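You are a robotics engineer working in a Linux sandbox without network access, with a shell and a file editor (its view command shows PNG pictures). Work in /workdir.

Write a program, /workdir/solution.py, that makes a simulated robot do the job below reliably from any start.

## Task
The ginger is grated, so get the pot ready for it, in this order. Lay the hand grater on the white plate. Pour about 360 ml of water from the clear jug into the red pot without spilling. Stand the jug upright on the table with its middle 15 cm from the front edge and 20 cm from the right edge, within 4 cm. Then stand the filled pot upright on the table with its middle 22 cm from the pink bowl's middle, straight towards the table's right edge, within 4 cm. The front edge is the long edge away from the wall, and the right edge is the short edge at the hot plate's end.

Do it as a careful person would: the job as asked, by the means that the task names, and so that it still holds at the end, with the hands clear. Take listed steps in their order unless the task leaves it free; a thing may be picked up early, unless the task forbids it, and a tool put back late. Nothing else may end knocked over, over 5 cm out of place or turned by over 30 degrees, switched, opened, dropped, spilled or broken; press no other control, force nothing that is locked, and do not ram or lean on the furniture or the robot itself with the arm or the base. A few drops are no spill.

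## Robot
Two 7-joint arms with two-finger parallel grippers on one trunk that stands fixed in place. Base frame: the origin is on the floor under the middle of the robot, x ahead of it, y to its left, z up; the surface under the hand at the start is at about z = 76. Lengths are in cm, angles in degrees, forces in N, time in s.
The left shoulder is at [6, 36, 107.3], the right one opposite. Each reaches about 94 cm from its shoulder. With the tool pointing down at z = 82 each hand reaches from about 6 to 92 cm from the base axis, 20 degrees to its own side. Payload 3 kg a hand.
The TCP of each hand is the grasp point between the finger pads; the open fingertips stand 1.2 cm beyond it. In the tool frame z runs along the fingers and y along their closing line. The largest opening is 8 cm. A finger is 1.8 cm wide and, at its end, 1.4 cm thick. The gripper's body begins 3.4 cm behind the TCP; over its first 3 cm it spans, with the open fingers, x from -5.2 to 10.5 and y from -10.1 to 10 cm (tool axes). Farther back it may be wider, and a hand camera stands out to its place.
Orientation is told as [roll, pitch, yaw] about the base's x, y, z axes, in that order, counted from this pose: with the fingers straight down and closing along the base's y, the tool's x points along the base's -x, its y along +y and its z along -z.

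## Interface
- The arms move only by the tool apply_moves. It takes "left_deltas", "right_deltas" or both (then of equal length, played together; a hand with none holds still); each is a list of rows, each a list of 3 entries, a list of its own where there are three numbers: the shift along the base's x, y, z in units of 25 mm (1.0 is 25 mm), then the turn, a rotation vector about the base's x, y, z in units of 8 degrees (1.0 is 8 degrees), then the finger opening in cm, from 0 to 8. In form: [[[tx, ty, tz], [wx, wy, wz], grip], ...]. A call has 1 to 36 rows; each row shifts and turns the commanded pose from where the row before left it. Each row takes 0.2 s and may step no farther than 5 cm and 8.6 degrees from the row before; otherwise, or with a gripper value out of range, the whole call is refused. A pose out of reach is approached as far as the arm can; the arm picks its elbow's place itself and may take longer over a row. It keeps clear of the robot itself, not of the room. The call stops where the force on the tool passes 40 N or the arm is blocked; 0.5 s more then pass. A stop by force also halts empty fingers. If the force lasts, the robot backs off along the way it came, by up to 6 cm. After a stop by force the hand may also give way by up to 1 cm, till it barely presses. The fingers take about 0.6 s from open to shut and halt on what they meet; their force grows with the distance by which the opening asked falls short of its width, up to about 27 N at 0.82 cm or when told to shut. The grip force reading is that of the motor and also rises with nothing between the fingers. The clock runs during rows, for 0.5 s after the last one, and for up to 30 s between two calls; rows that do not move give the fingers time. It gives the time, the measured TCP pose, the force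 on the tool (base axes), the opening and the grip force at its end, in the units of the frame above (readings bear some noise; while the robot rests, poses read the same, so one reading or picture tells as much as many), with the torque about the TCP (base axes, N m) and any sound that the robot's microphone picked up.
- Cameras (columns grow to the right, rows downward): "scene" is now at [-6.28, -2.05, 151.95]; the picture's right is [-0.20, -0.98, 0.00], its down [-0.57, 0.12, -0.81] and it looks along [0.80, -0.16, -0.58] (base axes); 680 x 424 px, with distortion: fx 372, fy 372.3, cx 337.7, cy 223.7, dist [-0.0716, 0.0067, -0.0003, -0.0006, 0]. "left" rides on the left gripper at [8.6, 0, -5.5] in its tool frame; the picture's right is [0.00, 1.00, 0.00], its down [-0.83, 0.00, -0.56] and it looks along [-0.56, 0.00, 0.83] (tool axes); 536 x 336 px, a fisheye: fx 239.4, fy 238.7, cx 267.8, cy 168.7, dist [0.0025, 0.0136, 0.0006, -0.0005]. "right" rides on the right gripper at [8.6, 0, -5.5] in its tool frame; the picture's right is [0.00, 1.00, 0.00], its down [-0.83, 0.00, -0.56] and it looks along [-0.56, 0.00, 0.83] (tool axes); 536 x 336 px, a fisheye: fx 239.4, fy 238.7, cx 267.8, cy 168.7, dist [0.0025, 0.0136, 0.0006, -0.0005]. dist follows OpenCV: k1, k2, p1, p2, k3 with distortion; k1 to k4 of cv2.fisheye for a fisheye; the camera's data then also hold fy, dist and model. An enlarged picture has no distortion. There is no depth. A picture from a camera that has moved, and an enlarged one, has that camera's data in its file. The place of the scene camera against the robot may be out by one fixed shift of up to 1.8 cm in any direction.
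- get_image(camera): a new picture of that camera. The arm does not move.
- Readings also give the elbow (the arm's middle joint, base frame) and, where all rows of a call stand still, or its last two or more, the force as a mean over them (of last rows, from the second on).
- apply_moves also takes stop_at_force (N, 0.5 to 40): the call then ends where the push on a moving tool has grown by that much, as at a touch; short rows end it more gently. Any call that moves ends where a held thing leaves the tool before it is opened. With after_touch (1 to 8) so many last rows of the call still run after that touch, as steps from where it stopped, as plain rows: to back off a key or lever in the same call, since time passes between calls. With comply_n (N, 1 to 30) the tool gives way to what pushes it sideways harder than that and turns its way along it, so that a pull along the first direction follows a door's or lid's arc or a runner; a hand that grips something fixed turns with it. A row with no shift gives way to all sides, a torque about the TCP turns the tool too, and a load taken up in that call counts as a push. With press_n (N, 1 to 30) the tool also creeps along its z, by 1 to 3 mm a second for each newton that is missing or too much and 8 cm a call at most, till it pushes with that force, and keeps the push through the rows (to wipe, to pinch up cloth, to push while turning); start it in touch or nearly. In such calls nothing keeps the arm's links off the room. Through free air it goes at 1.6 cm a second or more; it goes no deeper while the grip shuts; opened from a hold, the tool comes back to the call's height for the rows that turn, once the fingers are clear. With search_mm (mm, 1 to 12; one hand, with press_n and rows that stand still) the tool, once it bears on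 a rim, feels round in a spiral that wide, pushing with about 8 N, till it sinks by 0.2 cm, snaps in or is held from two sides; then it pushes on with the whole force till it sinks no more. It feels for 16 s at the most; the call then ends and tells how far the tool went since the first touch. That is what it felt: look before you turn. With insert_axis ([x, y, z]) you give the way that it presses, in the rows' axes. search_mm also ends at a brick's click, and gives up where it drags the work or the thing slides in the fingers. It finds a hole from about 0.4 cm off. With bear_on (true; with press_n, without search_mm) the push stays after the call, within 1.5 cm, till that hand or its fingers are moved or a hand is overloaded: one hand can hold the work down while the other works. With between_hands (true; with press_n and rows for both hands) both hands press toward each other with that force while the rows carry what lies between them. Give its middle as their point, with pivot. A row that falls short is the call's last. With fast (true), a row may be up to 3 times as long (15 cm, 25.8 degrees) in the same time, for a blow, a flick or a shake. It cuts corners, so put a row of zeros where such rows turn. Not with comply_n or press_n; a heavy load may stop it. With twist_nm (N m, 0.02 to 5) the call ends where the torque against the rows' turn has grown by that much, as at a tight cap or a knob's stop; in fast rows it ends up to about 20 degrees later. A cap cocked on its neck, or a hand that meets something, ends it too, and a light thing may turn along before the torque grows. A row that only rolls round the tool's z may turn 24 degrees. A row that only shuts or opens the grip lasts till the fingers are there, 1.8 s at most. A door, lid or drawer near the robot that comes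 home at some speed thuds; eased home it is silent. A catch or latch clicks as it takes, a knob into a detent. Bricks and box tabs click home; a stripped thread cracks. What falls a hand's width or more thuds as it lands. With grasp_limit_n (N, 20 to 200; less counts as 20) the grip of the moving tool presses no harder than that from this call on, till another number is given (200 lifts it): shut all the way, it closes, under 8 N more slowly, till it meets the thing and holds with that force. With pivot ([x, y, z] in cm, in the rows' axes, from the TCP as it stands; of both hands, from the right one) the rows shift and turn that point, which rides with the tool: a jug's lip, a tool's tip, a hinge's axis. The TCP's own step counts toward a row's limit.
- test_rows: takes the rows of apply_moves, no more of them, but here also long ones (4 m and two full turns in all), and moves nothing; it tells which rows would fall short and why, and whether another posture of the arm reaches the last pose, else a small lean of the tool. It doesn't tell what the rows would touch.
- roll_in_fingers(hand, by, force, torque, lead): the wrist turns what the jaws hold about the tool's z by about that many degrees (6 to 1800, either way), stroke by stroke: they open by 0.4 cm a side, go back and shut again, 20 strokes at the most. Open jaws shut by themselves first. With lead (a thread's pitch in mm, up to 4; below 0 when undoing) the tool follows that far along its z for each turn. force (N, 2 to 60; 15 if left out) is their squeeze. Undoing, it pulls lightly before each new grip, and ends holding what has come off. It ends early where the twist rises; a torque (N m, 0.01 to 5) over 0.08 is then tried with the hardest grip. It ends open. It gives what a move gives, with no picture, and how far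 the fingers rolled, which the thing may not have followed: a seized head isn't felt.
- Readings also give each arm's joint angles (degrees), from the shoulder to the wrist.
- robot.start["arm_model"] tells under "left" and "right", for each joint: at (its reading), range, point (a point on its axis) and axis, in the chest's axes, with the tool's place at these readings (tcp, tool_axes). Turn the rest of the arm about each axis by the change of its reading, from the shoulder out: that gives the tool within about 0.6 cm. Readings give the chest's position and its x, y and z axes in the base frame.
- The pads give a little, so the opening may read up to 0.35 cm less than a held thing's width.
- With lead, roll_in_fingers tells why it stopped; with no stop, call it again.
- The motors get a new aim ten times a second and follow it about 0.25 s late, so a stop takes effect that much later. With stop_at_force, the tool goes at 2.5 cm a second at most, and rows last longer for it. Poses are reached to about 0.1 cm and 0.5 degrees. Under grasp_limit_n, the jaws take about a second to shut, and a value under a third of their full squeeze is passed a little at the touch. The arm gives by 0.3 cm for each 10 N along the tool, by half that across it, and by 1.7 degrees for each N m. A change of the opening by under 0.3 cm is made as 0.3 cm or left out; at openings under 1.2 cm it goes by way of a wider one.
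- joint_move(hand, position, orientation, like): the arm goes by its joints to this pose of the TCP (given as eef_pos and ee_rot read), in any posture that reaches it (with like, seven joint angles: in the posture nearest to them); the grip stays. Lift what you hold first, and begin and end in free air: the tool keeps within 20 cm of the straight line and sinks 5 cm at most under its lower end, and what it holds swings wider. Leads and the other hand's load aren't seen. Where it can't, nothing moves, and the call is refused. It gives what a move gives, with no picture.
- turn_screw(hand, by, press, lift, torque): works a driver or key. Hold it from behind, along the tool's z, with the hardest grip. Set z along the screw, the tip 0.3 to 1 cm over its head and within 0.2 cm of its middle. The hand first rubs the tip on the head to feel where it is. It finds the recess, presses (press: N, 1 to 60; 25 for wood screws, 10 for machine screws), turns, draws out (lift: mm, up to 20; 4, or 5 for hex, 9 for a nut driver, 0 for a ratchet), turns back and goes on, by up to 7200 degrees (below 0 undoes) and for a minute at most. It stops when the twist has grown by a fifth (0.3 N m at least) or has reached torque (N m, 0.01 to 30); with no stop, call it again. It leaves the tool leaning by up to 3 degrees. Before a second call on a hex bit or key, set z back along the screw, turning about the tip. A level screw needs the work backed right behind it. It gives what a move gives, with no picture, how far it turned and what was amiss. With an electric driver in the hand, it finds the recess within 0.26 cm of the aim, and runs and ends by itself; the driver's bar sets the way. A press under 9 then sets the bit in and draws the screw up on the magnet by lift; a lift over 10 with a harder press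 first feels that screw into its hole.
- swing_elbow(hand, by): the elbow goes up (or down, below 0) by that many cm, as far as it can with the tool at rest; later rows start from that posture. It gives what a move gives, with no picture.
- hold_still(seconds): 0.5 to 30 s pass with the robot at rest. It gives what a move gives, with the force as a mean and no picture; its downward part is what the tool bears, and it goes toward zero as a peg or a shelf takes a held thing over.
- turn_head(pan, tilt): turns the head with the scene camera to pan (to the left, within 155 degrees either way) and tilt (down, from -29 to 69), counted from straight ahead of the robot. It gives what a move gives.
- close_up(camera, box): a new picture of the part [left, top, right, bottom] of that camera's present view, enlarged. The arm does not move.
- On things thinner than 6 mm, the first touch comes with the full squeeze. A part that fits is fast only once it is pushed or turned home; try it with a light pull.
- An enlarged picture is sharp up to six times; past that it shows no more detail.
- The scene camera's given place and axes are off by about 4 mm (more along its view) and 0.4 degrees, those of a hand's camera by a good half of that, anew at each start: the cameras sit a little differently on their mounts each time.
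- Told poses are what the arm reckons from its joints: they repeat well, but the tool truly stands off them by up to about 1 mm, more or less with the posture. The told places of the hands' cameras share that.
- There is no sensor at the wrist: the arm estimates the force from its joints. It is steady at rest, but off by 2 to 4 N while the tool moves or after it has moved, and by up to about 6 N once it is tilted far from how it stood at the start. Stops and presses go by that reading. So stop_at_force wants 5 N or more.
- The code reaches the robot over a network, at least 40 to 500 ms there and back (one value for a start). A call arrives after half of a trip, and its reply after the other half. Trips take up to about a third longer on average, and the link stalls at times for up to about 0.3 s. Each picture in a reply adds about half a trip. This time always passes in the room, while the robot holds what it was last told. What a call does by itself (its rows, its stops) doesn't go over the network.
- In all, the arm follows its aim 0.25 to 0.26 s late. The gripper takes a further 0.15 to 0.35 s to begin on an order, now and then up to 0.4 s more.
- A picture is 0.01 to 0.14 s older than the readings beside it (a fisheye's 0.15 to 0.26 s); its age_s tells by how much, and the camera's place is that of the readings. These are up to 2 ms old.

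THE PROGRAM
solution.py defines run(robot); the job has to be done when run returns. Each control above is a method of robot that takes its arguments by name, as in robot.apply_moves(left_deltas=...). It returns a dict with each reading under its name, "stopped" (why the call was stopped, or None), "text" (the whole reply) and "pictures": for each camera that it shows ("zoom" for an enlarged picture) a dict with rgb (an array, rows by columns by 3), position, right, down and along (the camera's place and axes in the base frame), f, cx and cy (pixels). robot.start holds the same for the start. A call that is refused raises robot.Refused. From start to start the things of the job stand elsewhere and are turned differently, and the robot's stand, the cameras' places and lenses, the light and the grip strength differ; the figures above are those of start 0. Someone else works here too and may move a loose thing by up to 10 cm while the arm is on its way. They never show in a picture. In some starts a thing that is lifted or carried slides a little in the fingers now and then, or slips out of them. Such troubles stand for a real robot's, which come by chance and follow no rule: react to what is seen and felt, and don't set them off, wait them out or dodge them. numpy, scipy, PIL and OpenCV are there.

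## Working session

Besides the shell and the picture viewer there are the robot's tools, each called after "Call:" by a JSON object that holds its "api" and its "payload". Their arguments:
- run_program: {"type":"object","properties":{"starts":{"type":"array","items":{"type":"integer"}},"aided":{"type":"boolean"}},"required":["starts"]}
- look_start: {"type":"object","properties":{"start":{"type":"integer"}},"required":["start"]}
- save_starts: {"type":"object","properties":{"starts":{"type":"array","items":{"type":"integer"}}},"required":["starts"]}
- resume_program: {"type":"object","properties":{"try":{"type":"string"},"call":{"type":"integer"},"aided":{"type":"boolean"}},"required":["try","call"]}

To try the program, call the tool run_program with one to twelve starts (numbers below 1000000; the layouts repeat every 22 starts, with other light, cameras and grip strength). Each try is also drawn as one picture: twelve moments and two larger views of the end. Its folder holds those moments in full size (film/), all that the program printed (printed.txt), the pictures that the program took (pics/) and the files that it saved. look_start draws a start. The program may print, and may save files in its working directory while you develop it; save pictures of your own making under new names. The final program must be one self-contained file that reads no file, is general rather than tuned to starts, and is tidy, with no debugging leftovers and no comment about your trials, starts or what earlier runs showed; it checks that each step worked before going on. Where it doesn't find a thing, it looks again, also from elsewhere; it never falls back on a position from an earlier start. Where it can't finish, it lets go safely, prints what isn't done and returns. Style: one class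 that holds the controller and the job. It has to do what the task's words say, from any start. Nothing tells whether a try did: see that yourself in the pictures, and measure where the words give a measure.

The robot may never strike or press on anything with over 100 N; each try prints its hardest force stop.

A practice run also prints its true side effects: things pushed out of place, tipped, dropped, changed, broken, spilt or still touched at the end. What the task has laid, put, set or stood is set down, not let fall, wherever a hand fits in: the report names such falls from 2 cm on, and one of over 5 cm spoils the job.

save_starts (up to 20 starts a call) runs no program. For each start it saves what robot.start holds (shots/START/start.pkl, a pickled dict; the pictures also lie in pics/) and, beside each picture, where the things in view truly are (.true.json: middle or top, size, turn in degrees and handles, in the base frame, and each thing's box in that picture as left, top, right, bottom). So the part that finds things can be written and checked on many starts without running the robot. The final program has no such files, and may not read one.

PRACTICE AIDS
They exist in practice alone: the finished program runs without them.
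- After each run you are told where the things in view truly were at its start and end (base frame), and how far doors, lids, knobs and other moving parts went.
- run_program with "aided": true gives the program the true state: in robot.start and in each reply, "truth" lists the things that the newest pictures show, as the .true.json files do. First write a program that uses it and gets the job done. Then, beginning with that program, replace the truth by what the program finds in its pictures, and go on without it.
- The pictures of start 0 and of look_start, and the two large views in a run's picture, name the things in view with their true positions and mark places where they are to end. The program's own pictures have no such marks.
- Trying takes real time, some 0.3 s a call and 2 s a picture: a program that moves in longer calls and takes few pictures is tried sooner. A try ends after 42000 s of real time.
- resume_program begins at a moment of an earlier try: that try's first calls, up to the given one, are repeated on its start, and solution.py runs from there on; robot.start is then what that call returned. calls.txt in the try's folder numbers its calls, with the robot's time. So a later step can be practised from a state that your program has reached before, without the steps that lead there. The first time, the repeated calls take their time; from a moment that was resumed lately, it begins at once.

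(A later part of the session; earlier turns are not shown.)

View /workdir/m0.png

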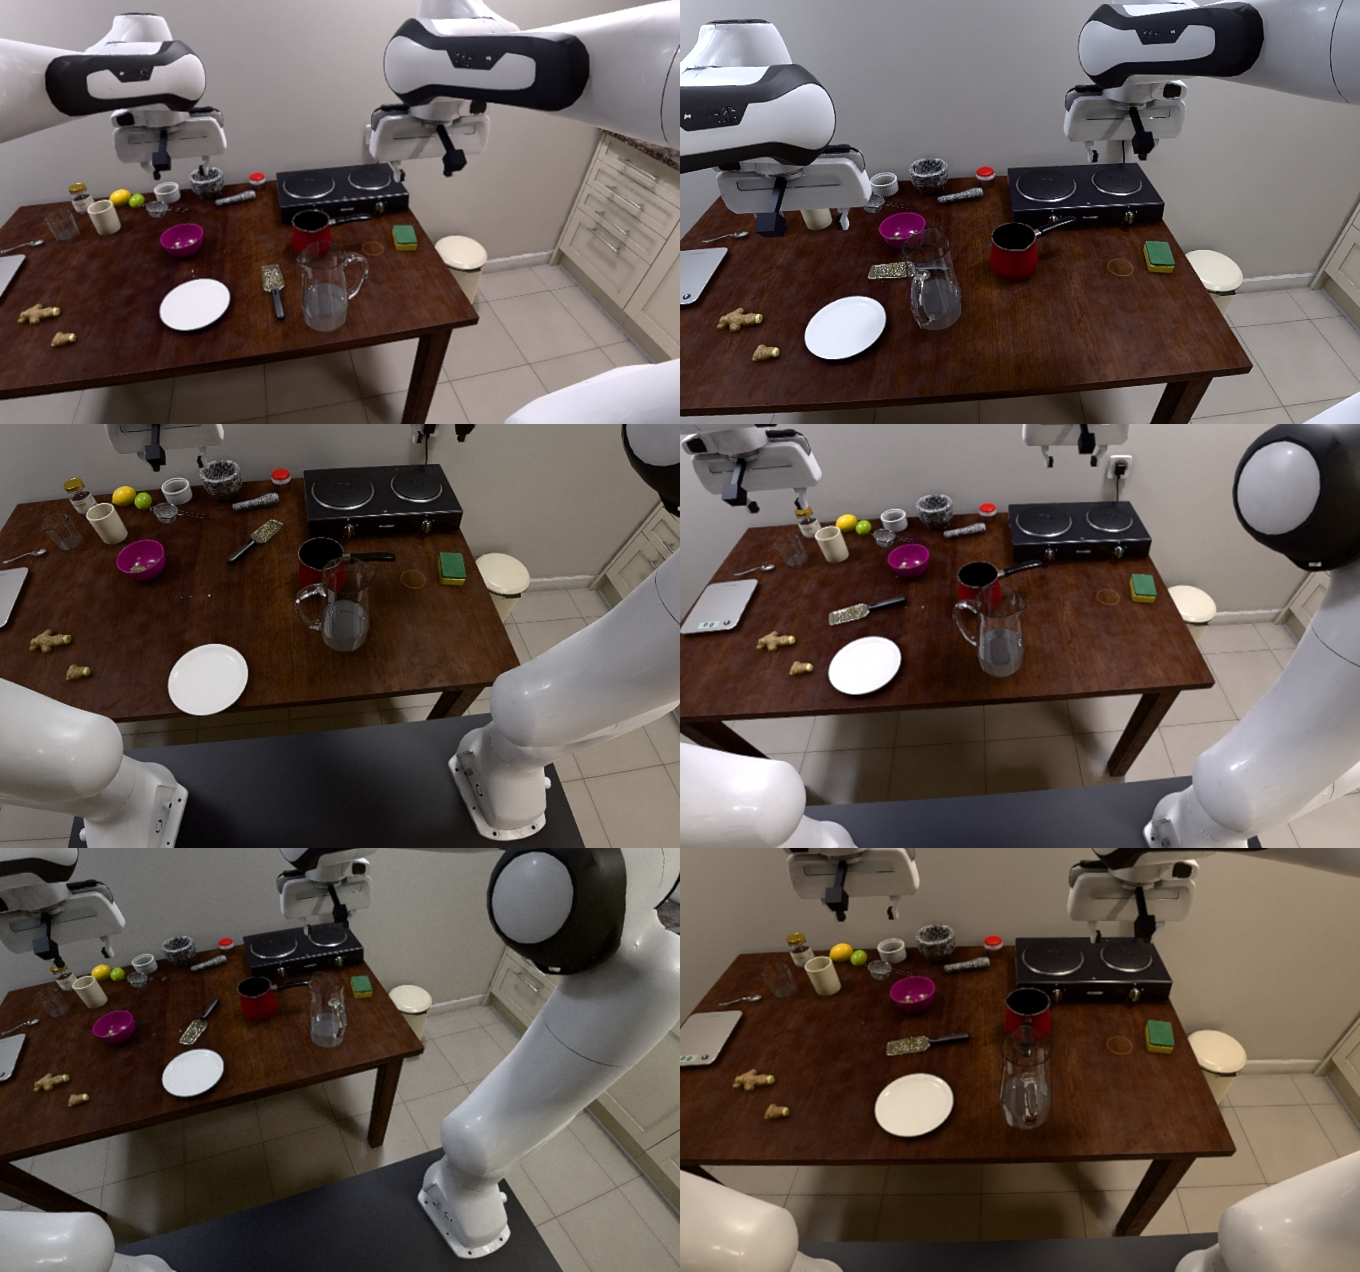

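```bash
cd /workdir; cat > tab.py <<'E'
import json,pickle,sys
names=set()
for s in range(40):
    T={}
    for c in ['scene','left','right']:
        for t in json.load(open(f'shots/{s}/pics/000_{c}.true.json'))['things']:
            T[t['name']]=t
    d=pickle.load(open(f'shots/{s}/start.pkl','rb'))
    names|=set(T)
    def f(n):
        if n not in T: return '-'
        t=T[n]; c=t.get('centre',t.get('top'))
        return '(%5.1f %5.1f %4.0f)'%(c[0],c[1],t['yaw'])
    print('%2d'%s,'T',f('dark wooden table'),'G',f('hand grater'),'P',f('side plate'),'J',f('water jug'),'pot',f('red milk pot'), 'L',[round(v) for v in d['left_eef_pos']],'R',[round(v) for v in d['right_eef_pos']], d['left_ee_rot'][2],d['right_ee_rot'][2])
    for n in T:
        if n not in ['dark wooden table','hand grater','side plate','water jug','red milk pot','ginger piece']: print('      ',T[n])
print(names)
E
python3 tab.py
```

```text
 0 T ( 90.5  25.0  -90) G ( 67.7   1.7    5) P ( 66.0  22.9  -16) J ( 56.8 -12.9  -83) pot ( 85.0 -17.5  -92) L [64, 17, 117] R [47, -28, 121] 0.2 0.1
 1 T ( 80.5  20.0  -90) G ( 74.6  20.9   88) P ( 55.9  33.5 -164) J ( 56.8  13.3  171) pot ( 76.3 -12.3  -69) L [45, 27, 114] R [57, -24, 117] 0.0 0.0
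 2 T ( 65.5  25.0  -90) G ( 75.2  13.8  -38) P ( 30.1  23.2   89) J ( 39.4  -6.4   98) pot ( 56.6 -11.1  -98) L [60, 22, 110] R [61, -30, 113] 0.0 0.0
       {'name': 'right hot plate heat dial', 'centre': [72.8, -37.0, 80.3], 'handles': [[73.0, -37.0, 80.3]], 'moves': 'turns', 'axis': [-0.98, 0.0, 0.18], 'pivot': [73.9, -37.0, 80.1], 'now': 210.0, 'shut_open': [210.0, 0.0], 'box': [220, 135, 239, 156]}
       {'name': 'sponge', 'centre': [57.5, -41.0, 77.6], 'corners': [[62.4, -38.8, 76.3], [53.6, -37.3, 76.3], [52.6, -43.2, 77.7], [61.4, -44.7, 78.9]], 'top_z': 79.2, 'box': [177, 29, 226, 92]}
       {'name': 'left hot plate heat dial', 'centre': [72.8, -14.0, 80.3], 'handles': [[73.0, -14.0, 80.3]], 'moves': 'turns', 'axis': [-0.98, 0.0, 0.18], 'pivot': [73.9, -14.0, 80.1], 'now': 210.0, 'shut_open': [210.0, 0.0], 'box': [343, 135, 362, 155]}
       {'name': 'pink plastic bowl', 'centre': [67.3, 43.9, 79.0], 'size': [12.8, 12.8, 6.1], 'yaw': -90.0, 'tilt': 0, 'foot_top_z': [76.0, 82.1], 'box': [511, 110, 546, 160]}
       {'name': 'hot plate', 'centre': [87.0, -25.5, 80.2], 'size': [46.0, 27.1, 8.5], 'yaw': -90.0, 'tilt': 0, 'foot_top_z': [76.0, 84.5], 'box': [169, 141, 407, 247]}
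 3 T ( 80.5  20.0  -90) G ( 70.8  36.4  104) P ( 49.6  33.0   40) J ( 50.0   0.9   71) pot ( 73.1  -2.6  -76) L [58, 39, 117] R [66, -18, 119] -0.1 0.0
       {'name': 'left hot plate heat dial', 'centre': [87.8, -19.0, 80.3], 'handles': [[88.0, -19.0, 80.3]], 'moves': 'turns', 'axis': [-0.98, 0.0, 0.18], 'pivot': [88.9, -19.0, 80.1], 'now': 210.0, 'shut_open': [210.0, 0.0], 'box': [255, 161, 270, 179]}
 4 T ( 90.5  25.0  -90) G ( 83.4  17.8  147) P ( 59.3  21.1   91) J ( 59.9 -22.0 -171) pot ( 81.6  -8.6  -98) L [56, 28, 119] R [59, -22, 115] 0.1 0.0
 5 T ( 75.5  25.0  -90) G ( 67.6  21.7   98) P ( 46.5  22.1  131) J ( 42.6  -3.8 -177) pot ( 65.8  -4.8  177) L [57, 24, 118] R [54, -21, 115] 0.0 0.0
       {'name': 'sponge', 'centre': [67.5, -41.0, 77.6], 'corners': [[72.4, -38.8, 76.3], [63.6, -37.3, 76.3], [62.6, -43.2, 77.7], [71.4, -44.7, 78.9]], 'top_z': 79.2, 'box': [154, 116, 189, 165]}
 6 T ( 80.5  25.0  -90) G ( 78.9  22.4  -20) P ( 46.6  33.6   17) J ( 46.5  -7.7   96) pot ( 71.3  -1.5  -62) L [58, 32, 113] R [65, -20, 120] -0.1 0.0
       {'name': 'pink plastic bowl', 'centre': [74.8, 41.5, 79.0], 'size': [12.8, 12.8, 6.1], 'yaw': -90.0, 'tilt': 0, 'foot_top_z': [76.0, 82.1], 'box': [467, 109, 507, 158]}
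 7 T ( 85.5  30.0  -90) G ( 82.4  12.1  173) P ( 60.3  34.7    2) J ( 52.3 -12.3  176) pot ( 76.6 -16.5  -98) L [54, 26, 118] R [52, -17, 119] 0.0 0.0
 8 T ( 80.5  25.0  -90) G ( 52.5   6.5   45) P ( 55.8  32.3  129) J ( 51.8 -16.8  -99) pot ( 71.6 -20.4  -98) L [64, 16, 111] R [61, -30, 115] -0.1 0.0
       {'name': 'pink plastic bowl', 'centre': [82.8, 27.0, 79.0], 'size': [12.8, 12.8, 6.1], 'yaw': -90.0, 'tilt': 0, 'foot_top_z': [76.0, 82.1], 'box': [451, 159, 489, 201]}
       {'name': 'sponge', 'centre': [72.5, -41.0, 77.6], 'corners': [[77.4, -38.8, 76.3], [68.6, -37.3, 76.3], [67.6, -43.2, 77.7], [76.4, -44.7, 78.9]], 'top_z': 79.2, 'box': [197, 108, 233, 159]}
       {'name': 'right hot plate heat dial', 'centre': [87.8, -37.0, 80.3], 'handles': [[88.0, -37.0, 80.3]], 'moves': 'turns', 'axis': [-0.98, 0.0, 0.18], 'pivot': [88.9, -37.0, 80.1], 'now': 210.0, 'shut_open': [210.0, 0.0], 'box': [231, 191, 246, 209]}
 9 T ( 85.5  25.0  -90) G ( 83.5   5.0   61) P ( 58.3   9.9  158) J ( 54.2 -16.0  -81) pot ( 76.6 -21.3  -98) L [68, 14, 115] R [50, -25, 117] 0.0 0.0
       {'name': 'pink plastic bowl', 'centre': [87.6, 29.7, 79.0], 'size': [12.8, 12.8, 6.1], 'yaw': -90.0, 'tilt': 0, 'foot_top_z': [76.0, 82.1], 'box': [425, 196, 463, 235]}
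10 T ( 80.5  20.0  -90) G ( 89.7  16.0  -75) P ( 59.2  22.9   90) J ( 51.6 -12.3 -172) pot ( 71.6  -5.6  -98) L [62, 31, 118] R [64, -18, 113] 0.0 0.0
       {'name': 'left hot plate heat dial', 'centre': [87.8, -19.0, 80.3], 'handles': [[88.0, -19.0, 80.3]], 'moves': 'turns', 'axis': [-0.98, 0.0, 0.18], 'pivot': [88.9, -19.0, 80.1], 'now': 210.0, 'shut_open': [210.0, 0.0], 'box': [254, 185, 270, 205]}
       {'name': 'pink plastic bowl', 'centre': [74.8, 45.2, 79.0], 'size': [12.8, 12.8, 6.1], 'yaw': -90.0, 'tilt': 0, 'foot_top_z': [76.0, 82.1], 'box': [484, 124, 524, 172]}
11 T ( 75.5  15.0  -90) G ( 69.9  27.5   94) P ( 43.5  15.8  177) J ( 41.5 -14.4   12) pot ( 66.6 -15.8  -98) L [56, 20, 112] R [58, -25, 111] 0.0 0.0
       {'name': 'left hot plate heat dial', 'centre': [82.8, -24.0, 80.3], 'handles': [[83.0, -24.0, 80.3]], 'moves': 'turns', 'axis': [-0.98, 0.0, 0.18], 'pivot': [83.9, -24.0, 80.1], 'now': 210.0, 'shut_open': [210.0, 0.0], 'box': [267, 198, 283, 217]}
       {'name': 'sponge', 'centre': [67.5, -51.0, 77.6], 'corners': [[72.4, -48.8, 76.3], [63.6, -47.3, 76.3], [62.6, -53.2, 77.7], [71.4, -54.7, 78.9]], 'top_z': 79.2, 'box': [116, 109, 158, 164]}
       {'name': 'pink plastic bowl', 'centre': [84.8, 16.7, 79.0], 'size': [12.8, 12.8, 6.1], 'yaw': -90.0, 'tilt': 0, 'foot_top_z': [76.0, 82.1], 'box': [412, 185, 460, 232]}
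12 T ( 90.5  20.0  -90) G ( 91.0  24.7  154) P ( 59.9  18.3  -72) J ( 58.6 -22.1  -85) pot ( 75.0  -4.5   -2) L [50, 24, 120] R [58, -21, 113] 0.0 0.0
13 T ( 80.5  25.0  -90) G ( 74.5  39.4  110) P ( 53.2  34.0  -49) J ( 54.4   0.2  102) pot ( 71.6  -5.2  -98) L [44, 28, 119] R [65, -23, 110] 0.0 0.0
       {'name': 'sponge', 'centre': [72.5, -41.0, 77.6], 'corners': [[77.4, -38.8, 76.3], [68.6, -37.3, 76.3], [67.6, -43.2, 77.7], [76.4, -44.7, 78.9]], 'top_z': 79.2, 'box': [145, 97, 188, 156]}
       {'name': 'left hot plate heat dial', 'centre': [87.8, -14.0, 80.3], 'handles': [[88.0, -14.0, 80.3]], 'moves': 'turns', 'axis': [-0.98, 0.0, 0.18], 'pivot': [88.9, -14.0, 80.1], 'now': 210.0, 'shut_open': [210.0, 0.0], 'box': [304, 191, 321, 212]}
       {'name': 'right hot plate heat dial', 'centre': [87.8, -37.0, 80.3], 'handles': [[88.0, -37.0, 80.3]], 'moves': 'turns', 'axis': [-0.98, 0.0, 0.18], 'pivot': [88.9, -37.0, 80.1], 'now': 210.0, 'shut_open': [210.0, 0.0], 'box': [191, 192, 208, 212]}
14 T ( 75.5  15.0  -90) G ( 71.2  33.2   84) P ( 52.6  26.0 -122) J ( 44.3  -0.9  -63) pot ( 69.7  -0.5    2) L [57, 32, 119] R [59, -18, 120] 0.0 0.0
15 T ( 85.5  20.0  -90) G ( 92.3  10.9  132) P ( 57.6  16.2  140) J ( 53.0 -20.8 -176) pot ( 80.2 -19.7  -64) L [64, 24, 111] R [62, -27, 117] 0.0 0.1
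       {'name': 'pink plastic bowl', 'centre': [82.0, 34.8, 79.0], 'size': [12.8, 12.8, 6.1], 'yaw': -90.0, 'tilt': 0, 'foot_top_z': [76.0, 82.1], 'box': [463, 150, 500, 192]}
16 T ( 85.5  25.0  -90) G ( 89.6  20.1  -31) P ( 51.9  15.7 -130) J ( 48.6 -15.3   98) pot ( 78.8  -4.9  -94) L [60, 20, 120] R [58, -24, 111] 0.0 0.0
       {'name': 'sponge', 'centre': [77.5, -41.0, 77.6], 'corners': [[82.4, -38.8, 76.3], [73.6, -37.3, 76.3], [72.6, -43.2, 77.7], [81.4, -44.7, 78.9]], 'top_z': 79.2, 'box': [171, 150, 205, 197]}
17 T ( 60.5  20.0  -90) G ( 71.4   7.5 -146) P ( 39.1  34.1  152) J ( 30.8 -28.5  -62) pot ( 57.7 -20.7  -98) L [52, 10, 118] R [46, -24, 112] 0.0 -0.1
       {'name': 'left hot plate heat dial', 'centre': [67.8, -19.0, 80.3], 'handles': [[68.0, -19.0, 80.3]], 'moves': 'turns', 'axis': [-0.98, 0.0, 0.18], 'pivot': [68.9, -19.0, 80.1], 'now': 210.0, 'shut_open': [210.0, 0.0], 'box': [285, 179, 303, 199]}
       {'name': 'sponge', 'centre': [52.5, -46.0, 77.6], 'corners': [[57.4, -43.8, 76.3], [48.6, -42.3, 76.3], [47.6, -48.2, 77.7], [56.4, -49.7, 78.9]], 'top_z': 79.2, 'box': [132, 86, 175, 144]}
       {'name': 'right hot plate heat dial', 'centre': [67.8, -42.0, 80.3], 'handles': [[68.0, -42.0, 80.3]], 'moves': 'turns', 'axis': [-0.98, 0.0, 0.18], 'pivot': [68.9, -42.0, 80.1], 'now': 210.0, 'shut_open': [210.0, 0.0], 'box': [176, 178, 192, 198]}
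18 T ( 80.5  30.0  -90) G ( 78.5  11.4  -16) P ( 51.8  36.0   21) J ( 46.1 -22.8  -98) pot ( 71.6 -16.7  -98) L [51, 24, 110] R [53, -21, 120] 0.0 0.2
       {'name': 'pink plastic bowl', 'centre': [82.2, 33.7, 79.0], 'size': [12.8, 12.8, 6.1], 'yaw': -90.0, 'tilt': 0, 'foot_top_z': [76.0, 82.1], 'box': [431, 168, 468, 206]}
19 T ( 85.5  25.0  -90) G ( 86.9  12.2  -26) P ( 55.8  15.9  -27) J ( 57.0 -13.1  -90) pot ( 76.6 -19.4  -98) L [49, 21, 121] R [53, -32, 117] 0.0 0.0
20 T ( 85.5  30.0  -90) G ( 85.5  37.2  121) P ( 61.5  36.1  149) J ( 50.4   1.1  155) pot ( 76.6   8.7  -98) L [55, 36, 115] R [53, -12, 120] 0.1 0.0
21 T ( 80.5  20.0  -90) G ( 76.9   9.1   11) P ( 50.6  30.6  -58) J ( 51.8  -8.4    3) pot ( 77.8 -24.4  -98) L [55, 17, 113] R [47, -23, 113] 0.0 0.0
22 T ( 90.5  25.0  -90) G ( 67.7   1.7    5) P ( 66.0  22.9  -16) J ( 56.8 -12.9  -83) pot ( 85.0 -17.5  -92) L [63, 20, 110] R [49, -20, 111] 0.0 0.0
       {'name': 'pink plastic bowl', 'centre': [91.7, 28.9, 79.0], 'size': [12.8, 12.8, 6.1], 'yaw': -90.0, 'tilt': 0, 'foot_top_z': [76.0, 82.1], 'box': [412, 223, 454, 263]}
23 T ( 80.5  20.0  -90) G ( 74.6  20.9   88) P ( 55.9  33.5 -164) J ( 56.8  13.3  171) pot ( 76.3 -12.3  -69) L [61, 34, 111] R [48, -21, 119] 0.0 0.0
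       {'name': 'ginger root', 'centre': [60.1, 60.1, 77.1], 'size': [9.8, 6.7, 2.3], 'yaw': -90.0, 'tilt': 0, 'foot_top_z': [76.0, 78.3], 'box': [503, 129, 523, 151]}
       {'name': 'pink plastic bowl', 'centre': [87.4, 24.2, 79.0], 'size': [12.8, 12.8, 6.1], 'yaw': -90.0, 'tilt': 0, 'foot_top_z': [76.0, 82.1], 'box': [396, 199, 436, 237]}
24 T ( 65.5  25.0  -90) G ( 75.2  13.8  -38) P ( 30.1  23.2   89) J ( 39.4  -6.4   98) pot ( 56.6 -11.1  -98) L [56, 25, 117] R [55, -18, 115] 0.0 0.0
       {'name': 'left hot plate heat dial', 'centre': [72.8, -14.0, 80.3], 'handles': [[73.0, -14.0, 80.3]], 'moves': 'turns', 'axis': [-0.98, 0.0, 0.18], 'pivot': [73.9, -14.0, 80.1], 'now': 210.0, 'shut_open': [210.0, 0.0], 'box': [278, 152, 294, 171]}
       {'name': 'right hot plate heat dial', 'centre': [72.8, -37.0, 80.3], 'handles': [[73.0, -37.0, 80.3]], 'moves': 'turns', 'axis': [-0.98, 0.0, 0.18], 'pivot': [73.9, -37.0, 80.1], 'now': 210.0, 'shut_open': [210.0, 0.0], 'box': [169, 152, 185, 171]}
       {'name': 'pink plastic bowl', 'centre': [67.3, 43.9, 79.0], 'size': [12.8, 12.8, 6.1], 'yaw': -90.0, 'tilt': 0, 'foot_top_z': [76.0, 82.1], 'box': [475, 122, 515, 170]}
       {'name': 'sponge', 'centre': [57.5, -41.0, 77.6], 'corners': [[62.4, -38.8, 76.3], [53.6, -37.3, 76.3], [52.6, -43.2, 77.7], [61.4, -44.7, 78.9]], 'top_z': 79.2, 'box': [127, 61, 172, 118]}
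25 T ( 80.5  20.0  -90) G ( 70.8  36.4  104) P ( 49.6  33.0   40) J ( 50.0   0.9   71) pot ( 73.1  -2.6  -76) L [51, 28, 116] R [54, -18, 113] 0.0 0.0
26 T ( 90.5  25.0  -90) G ( 83.4  17.8  147) P ( 59.3  21.1   91) J ( 59.9 -22.0 -171) pot ( 81.6  -8.6  -98) L [49, 24, 120] R [60, -21, 112] -0.1 0.0
27 T ( 75.5  25.0  -90) G ( 67.6  21.6   98) P ( 46.5  22.1  131) J ( 42.6  -3.8 -177) pot ( 65.8  -4.9  177) L [51, 29, 114] R [57, -20, 120] 0.0 0.0
28 T ( 80.5  25.0  -90) G ( 78.9  22.4  -20) P ( 46.6  33.6   17) J ( 46.5  -7.7   96) pot ( 71.3  -1.5  -62) L [47, 23, 120] R [58, -18, 111] -0.1 0.0
       {'name': 'sponge', 'centre': [72.5, -41.0, 77.6], 'corners': [[77.4, -38.8, 76.3], [68.6, -37.3, 76.3], [67.6, -43.2, 77.7], [76.4, -44.7, 78.9]], 'top_z': 79.2, 'box': [138, 125, 176, 176]}
       {'name': 'left hot plate heat dial', 'centre': [87.8, -14.0, 80.3], 'handles': [[88.0, -14.0, 80.3]], 'moves': 'turns', 'axis': [-0.98, 0.0, 0.18], 'pivot': [88.9, -14.0, 80.1], 'now': 210.0, 'shut_open': [210.0, 0.0], 'box': [280, 207, 297, 227]}
29 T ( 85.5  30.0  -90) G ( 82.4  12.1  173) P ( 60.3  34.7    2) J ( 52.3 -12.3  176) pot ( 76.6 -16.5  -98) L [63, 24, 119] R [62, -30, 113] -0.1 0.0
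       {'name': 'sponge', 'centre': [77.5, -36.0, 77.6], 'corners': [[82.4, -33.8, 76.3], [73.6, -32.3, 76.3], [72.6, -38.2, 77.7], [81.4, -39.7, 78.9]], 'top_z': 79.2, 'box': [220, 126, 258, 178]}
30 T ( 80.5  25.0  -90) G ( 52.5   6.5   45) P ( 55.8  32.3  129) J ( 51.8 -16.8  -99) pot ( 71.6 -20.4  -98) L [67, 20, 116] R [50, -26, 118] 0.0 0.0
       {'name': 'pink plastic bowl', 'centre': [82.8, 27.0, 79.0], 'size': [12.8, 12.8, 6.1], 'yaw': -90.0, 'tilt': 0, 'foot_top_z': [76.0, 82.1], 'box': [425, 184, 463, 224]}
31 T ( 85.5  25.0  -90) G ( 83.5   5.0   61) P ( 58.3   9.9  158) J ( 54.2 -16.0  -81) pot ( 76.6 -21.3  -98) L [60, 25, 111] R [44, -29, 119] 0.0 0.0
       {'name': 'pink plastic bowl', 'centre': [87.6, 29.7, 79.0], 'size': [12.8, 12.8, 6.1], 'yaw': -90.0, 'tilt': 0, 'foot_top_z': [76.0, 82.1], 'box': [424, 203, 460, 238]}
32 T ( 80.5  20.0  -90) G ( 89.7  16.0  -75) P ( 59.2  22.9   90) J ( 51.6 -12.3 -172) pot ( 71.6  -5.6  -98) L [56, 32, 114] R [51, -24, 120] 0.0 0.0
       {'name': 'pink plastic bowl', 'centre': [74.8, 45.2, 79.0], 'size': [12.8, 12.8, 6.1], 'yaw': -90.0, 'tilt': 0, 'foot_top_z': [76.0, 82.1], 'box': [468, 154, 501, 192]}
33 T ( 75.5  15.0  -90) G ( 69.9  27.5   94) P ( 43.5  15.8  177) J ( 41.5 -14.4   12) pot ( 66.6 -15.8  -98) L [58, 13, 117] R [60, -26, 113] 0.0 0.0
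       {'name': 'left hot plate heat dial', 'centre': [82.8, -24.0, 80.3], 'handles': [[83.0, -24.0, 80.3]], 'moves': 'turns', 'axis': [-0.98, 0.0, 0.18], 'pivot': [83.9, -24.0, 80.1], 'now': 210.0, 'shut_open': [210.0, 0.0], 'box': [270, 183, 287, 201]}
       {'name': 'sponge', 'centre': [67.5, -51.0, 77.6], 'corners': [[72.4, -48.8, 76.3], [63.6, -47.3, 76.3], [62.6, -53.2, 77.7], [71.4, -54.7, 78.9]], 'top_z': 79.2, 'box': [121, 93, 163, 149]}
       {'name': 'right hot plate heat dial', 'centre': [82.8, -47.0, 80.3], 'handles': [[83.0, -47.0, 80.3]], 'moves': 'turns', 'axis': [-0.98, 0.0, 0.18], 'pivot': [83.9, -47.0, 80.1], 'now': 210.0, 'shut_open': [210.0, 0.0], 'box': [164, 182, 180, 200]}
34 T ( 90.5  20.0  -90) G ( 91.0  24.7  154) P ( 59.9  18.3  -72) J ( 58.6 -22.1  -85) pot ( 75.0  -4.5   -2) L [63, 28, 112] R [64, -23, 112] 0.0 -0.1
       {'name': 'pink plastic bowl', 'centre': [89.9, 40.5, 79.0], 'size': [12.8, 12.8, 6.1], 'yaw': -90.0, 'tilt': 0, 'foot_top_z': [76.0, 82.1], 'box': [466, 176, 503, 218]}
35 T ( 80.5  25.0  -90) G ( 74.5  39.4  110) P ( 53.2  34.0  -49) J ( 54.4   0.2  102) pot ( 71.6  -5.2  -98) L [47, 22, 116] R [50, -21, 112] 0.0 -0.1
36 T ( 75.5  15.0  -90) G ( 71.2  33.2   84) P ( 52.6  26.0 -122) J ( 44.3  -0.9  -63) pot ( 69.7  -0.5    2) L [58, 33, 116] R [58, -27, 110] -0.1 0.0
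       {'name': 'left hot plate heat dial', 'centre': [82.8, -24.0, 80.3], 'handles': [[83.0, -24.0, 80.3]], 'moves': 'turns', 'axis': [-0.98, 0.0, 0.18], 'pivot': [83.9, -24.0, 80.1], 'now': 210.0, 'shut_open': [210.0, 0.0], 'box': [275, 198, 293, 217]}
       {'name': 'sponge', 'centre': [67.5, -51.0, 77.6], 'corners': [[72.4, -48.8, 76.3], [63.6, -47.3, 76.3], [62.6, -53.2, 77.7], [71.4, -54.7, 78.9]], 'top_z': 79.2, 'box': [123, 108, 165, 163]}
       {'name': 'right hot plate heat dial', 'centre': [82.8, -47.0, 80.3], 'handles': [[83.0, -47.0, 80.3]], 'moves': 'turns', 'axis': [-0.98, 0.0, 0.18], 'pivot': [83.9, -47.0, 80.1], 'now': 210.0, 'shut_open': [210.0, 0.0], 'box': [168, 196, 185, 217]}
37 T ( 85.5  20.0  -90) G ( 92.3  10.9  132) P ( 57.6  16.2  140) J ( 53.0 -20.8 -176) pot ( 80.3 -19.6  -64) L [52, 14, 113] R [52, -33, 112] 0.0 0.0
       {'name': 'sponge', 'centre': [77.5, -46.0, 77.6], 'corners': [[82.4, -43.8, 76.3], [73.6, -42.3, 76.3], [72.6, -48.2, 77.7], [81.4, -49.7, 78.9]], 'top_z': 79.2, 'box': [195, 169, 228, 212]}
38 T ( 85.5  25.0  -90) G ( 89.6  20.1  -31) P ( 51.9  15.7 -130) J ( 48.6 -15.3   98) pot ( 78.8  -4.9  -94) L [61, 24, 111] R [51, -21, 119] 0.0 0.0
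39 T ( 60.5  20.0  -90) G ( 71.4   7.5 -146) P ( 39.1  34.1  152) J ( 30.8 -28.5  -62) pot ( 57.7 -20.7  -98) L [66, 19, 114] R [47, -25, 118] 0.0 0.0
       {'name': 'pink plastic bowl', 'centre': [61.4, 29.4, 79.0], 'size': [12.8, 12.8, 6.1], 'yaw': -90.0, 'tilt': 0, 'foot_top_z': [76.0, 82.1], 'box': [450, 123, 491, 171]}
       {'name': 'tea strainer', 'centre': [84.5, 32.0, 78.4], 'size': [18.4, 6.5, 4.7], 'yaw': 85.0, 'tilt': 0, 'foot_top_z': [76.0, 80.7], 'handles': [[84.2, 28.0, 77.4]], 'box': [418, 196, 466, 221]}
       {'name': 'left hot plate heat dial', 'centre': [67.8, -19.0, 80.3], 'handles': [[68.0, -19.0, 80.3]], 'moves': 'turns', 'axis': [-0.98, 0.0, 0.18], 'pivot': [68.9, -19.0, 80.1], 'now': 210.0, 'shut_open': [210.0, 0.0], 'box': [288, 157, 303, 176]}
       {'name': 'pestle', 'centre': [87.5, 8.5, 77.9], 'size': [15.1, 3.9, 3.9], 'yaw': -78.0, 'tilt': 0, 'foot_top_z': [76.0, 79.9], 'handles': [[86.9, 11.4, 77.6]], 'box': [356, 207, 404, 228]}
       {'name': 'mortar', 'centre': [95.5, 19.0, 80.5], 'size': [13.0, 12.7, 9.0], 'yaw': -90.0, 'tilt': 0, 'foot_top_z': [76.0, 85.0], 'box': [384, 216, 428, 262]}
{'ginger piece', 'ginger root', 'tea strainer', 'dark wooden table', 'left hot plate heat dial', 'right hot plate heat dial', 'side plate', 'sponge', 'hand grater', 'pink plastic bowl', 'pestle', 'hot plate', 'water jug', 'red milk pot', 'mortar'}
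```

View /workdir/m1.png

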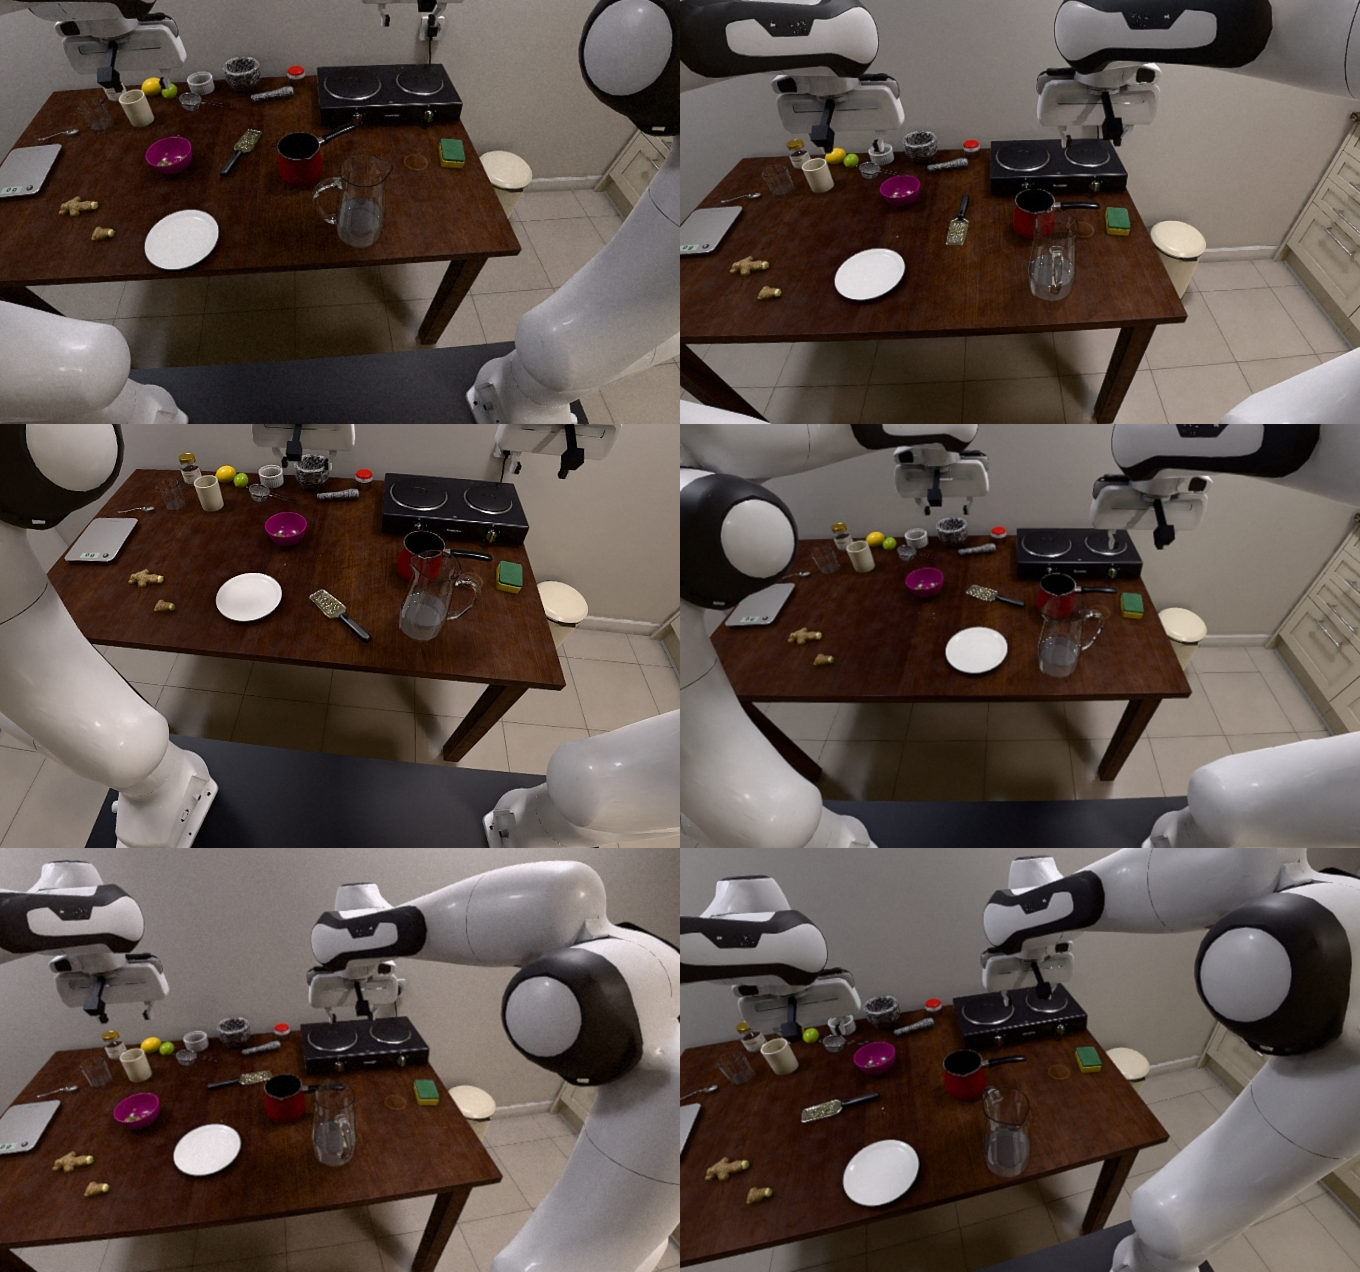

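View /workdir/m2.png

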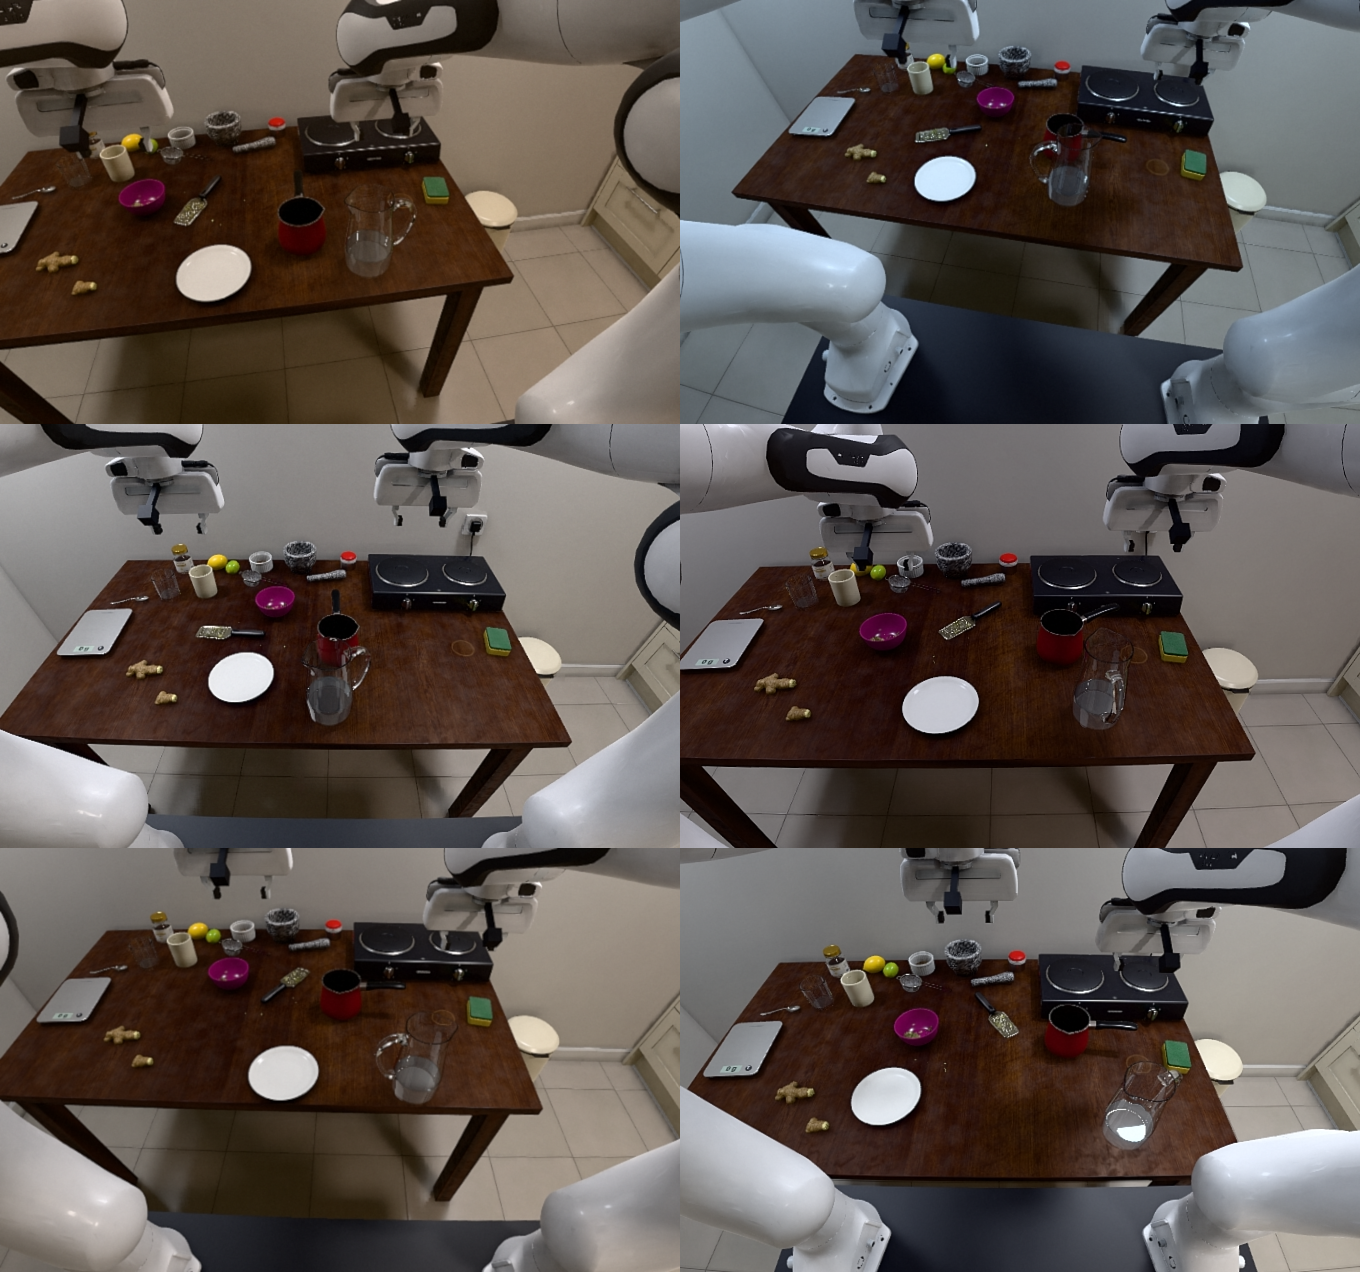

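View /workdir/m3.png

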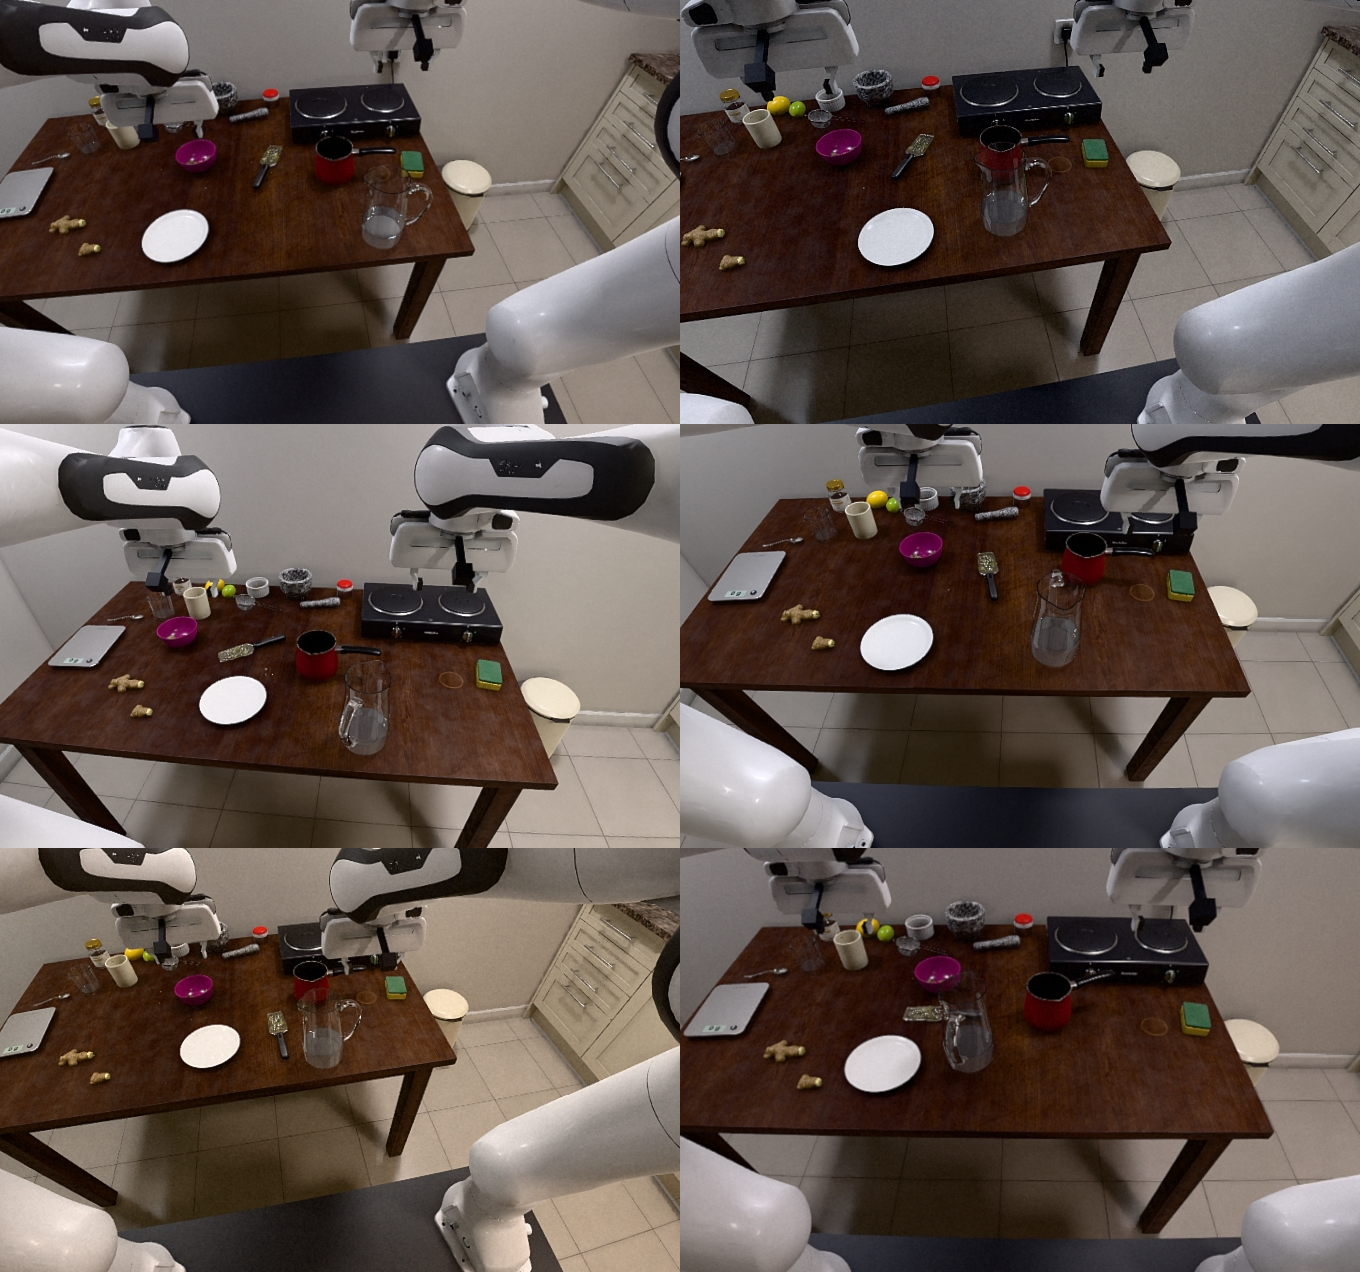

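```bash
cd /workdir; cat > solution.py <<'E'
import numpy as np, pickle, json
def run(robot):
    s=robot.start
    print(json.dumps(s.get('truth'))[:3000])
    r=robot.close_up(camera='scene',box=[270,225,400,345])
    print(r['text']); print({k:(v if k!='rgb' else v.shape) for k,v in r['pictures']['zoom'].items()})
    print(r.keys())
    r=robot.close_up(camera='scene',box=[280,195,390,265])
    r=robot.close_up(camera='left',box=[150,25,260,155])
    r=robot.close_up(camera='right',box=[295,75,425,190])
    r=robot.get_image(camera='left')
    print(r['text'])
    r=robot.hold_still(seconds=1)
    print(r['text'])
    r=robot.apply_moves(left_deltas=[[[0,0,0.4],[0,0,0],8]]*3)
    print(r['text'], r['pictures'].keys())
    print({k:v for k,v in r.items() if k not in('pictures','text')})
    r=robot.test_rows(left_deltas=[[[30,0,0.4],[0,0,0],8]])
    print({k:v for k,v in r.items() if k not in('pictures',)})
    r=robot.test_rows(left_deltas=[[[1,0,0.4],[0,0,0],8]])
    print({k:v for k,v in r.items() if k not in('pictures',)})
    r=robot.turn_head(pan=0,tilt=45)
    print(r['text'], r['pictures'].keys())
    print([a for a in dir(robot) if not a.startswith('_')])
E
```

```text
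(no output)
```

Call:
{"api": "run_program", "payload": {"starts": [0], "aided": true}}

```text
start 0: the program ran to its end; ended at 5 s after 10 calls; force stops 0; side effects: none; picture: runs/003_start0/film.png
truly, at the start (base frame, cm): hand grater middle [67.7, 1.7, 76.9], turned 5.0 degrees; side plate middle [66.0, 22.9, 76.9], turned -16.0 degrees; water jug middle [56.8, -12.9, 86.5], turned -83.0 degrees; red milk pot middle [85.0, -17.5, 81.3], turned -92.0 degrees; dark wooden table top [90.5, 25.0, 76.0], turned -90.0 degrees
truly, at the end (base frame, cm): hand grater middle [67.7, 1.7, 76.9], turned 5.0 degrees; side plate middle [66.0, 22.9, 76.9], turned -16.0 degrees; water jug middle [56.8, -12.9, 86.5], turned -83.0 degrees; red milk pot middle [85.0, -17.5, 81.3], turned -92.0 degrees; dark wooden table top [90.5, 25.0, 76.0], turned -90.0 degrees
ort: row 1 (row 1: the arm is stretched; short by 62.9 cm and 0.0 degrees; no clear posture reaches the last pose from here)', 'left hand would fall short': 'row 1 (row 1: the arm is stretched; short by 62.9 cm and 0.0 degrees; no clear posture reaches the last pose from here)', 'truth': [{'name': 'hand grater', 'centre': [67.7, 1.7, 76.9], 'size': [22.6, 5.9, 1.9], 'yaw': 5.0, 'tilt': 3, 'foot_top_z': [75.5, 78.3]}, {'name': 'side plate', 'centre': [66.0, 22.9, 76.9], 'size': [18.0, 17.7, 1.8], 'yaw': -16.0, 'tilt': 0, 'foot_top_z': [76.0, 77.8]}, {'name': 'water jug', 'centre': [56.8, -12.9, 86.5], 'size': [17.5, 11.9, 21.0], 'yaw': -83.0, 'tilt': 0, 'foot_top_z': [76.0, 97.0], 'handles': [[57.8, -20.9, 89.4]]}, {'name': 'red milk pot', 'centre': [85.0, -17.5, 81.3], 'size': [25.0, 12.5, 10.6], 'yaw': -92.0, 'tilt': 0, 'foot_top_z': [76.0, 86.7], 'handles': [[84.8, -24.2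, 85.8]]}, {'name': 'dark wooden table', 'top': [90.5, 25.0, 76.0], 'size': [146.0, 81.0], 'yaw': -90.0}]}
{'stopped': None, 'text': 'every row is in reach', 'every row is in reach': '', 'truth': [{'name': 'hand grater', 'centre': [67.7, 1.7, 76.9], 'size': [22.6, 5.9, 1.9], 'yaw': 5.0, 'tilt': 3, 'foot_top_z': [75.5, 78.3]}, {'name': 'side plate', 'centre': [66.0, 22.9, 76.9], 'size': [18.0, 17.7, 1.8], 'yaw': -16.0, 'tilt': 0, 'foot_top_z': [76.0, 77.8]}, {'name': 'water jug', 'centre': [56.8, -12.9, 86.5], 'size': [17.5, 11.9, 21.0], 'yaw': -83.0, 'tilt': 0, 'foot_top_z': [76.0, 97.0], 'handles': [[57.8, -20.9, 89.4]]}, {'name': 'red milk pot', 'centre': [85.0, -17.5, 81.3], 'size': [25.0, 12.5, 10.6], 'yaw': -92.0, 'tilt': 0, 'foot_top_z': [76.0, 86.7], 'handles': [[84.8, -24.2, 85.8]]}, {'name': 'dark wooden table', 'top': [90.5, 25.0, 76.0], 'size': [146.0, 81.0], 'yaw': -90.0}]}
time: 5.1
left_eef_pos: [63.72, 17.16, 120.19]
left_ee_rot: [0.0, 0.1, 0.2]
left_ft_force: [-1.2, -1.3, -2.0]
left_torque: [0.13, -0.16, -0.06]
left_width: 8.01
left_finger_force: 0.0
left_joint angles: [12.8, 8.5, 5.8, 88.4, -0.8, 83.1, 18.8]
left_elbow: [18.3, 32.4, 137.31]
right_eef_pos: [47.47, -27.85, 120.71]
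right_ee_rot: [0.0, 0.0, 0.1]
right_ft_force: [-0.1, -0.3, 0.2]
right_torque: [0.02, -0.04, -0.02]
right_width: 8.01
right_finger_force: 0.0
right_joint angles: [5.4, -24.9, 4.7, 124.1, 2.0, 80.8, 9.3]
right_elbow: [0.1, -35.91, 139.4]
chest position: [-0.01, 0.0, 107.29]
chest axes: [[1.0, 0.0, 0.0], [0.0, 1.0, 0.0], [0.0, 0.0, 1.0]]
head pan, tilt: [0.0, 45.0] dict_keys([])
['Refused', 'start']
```

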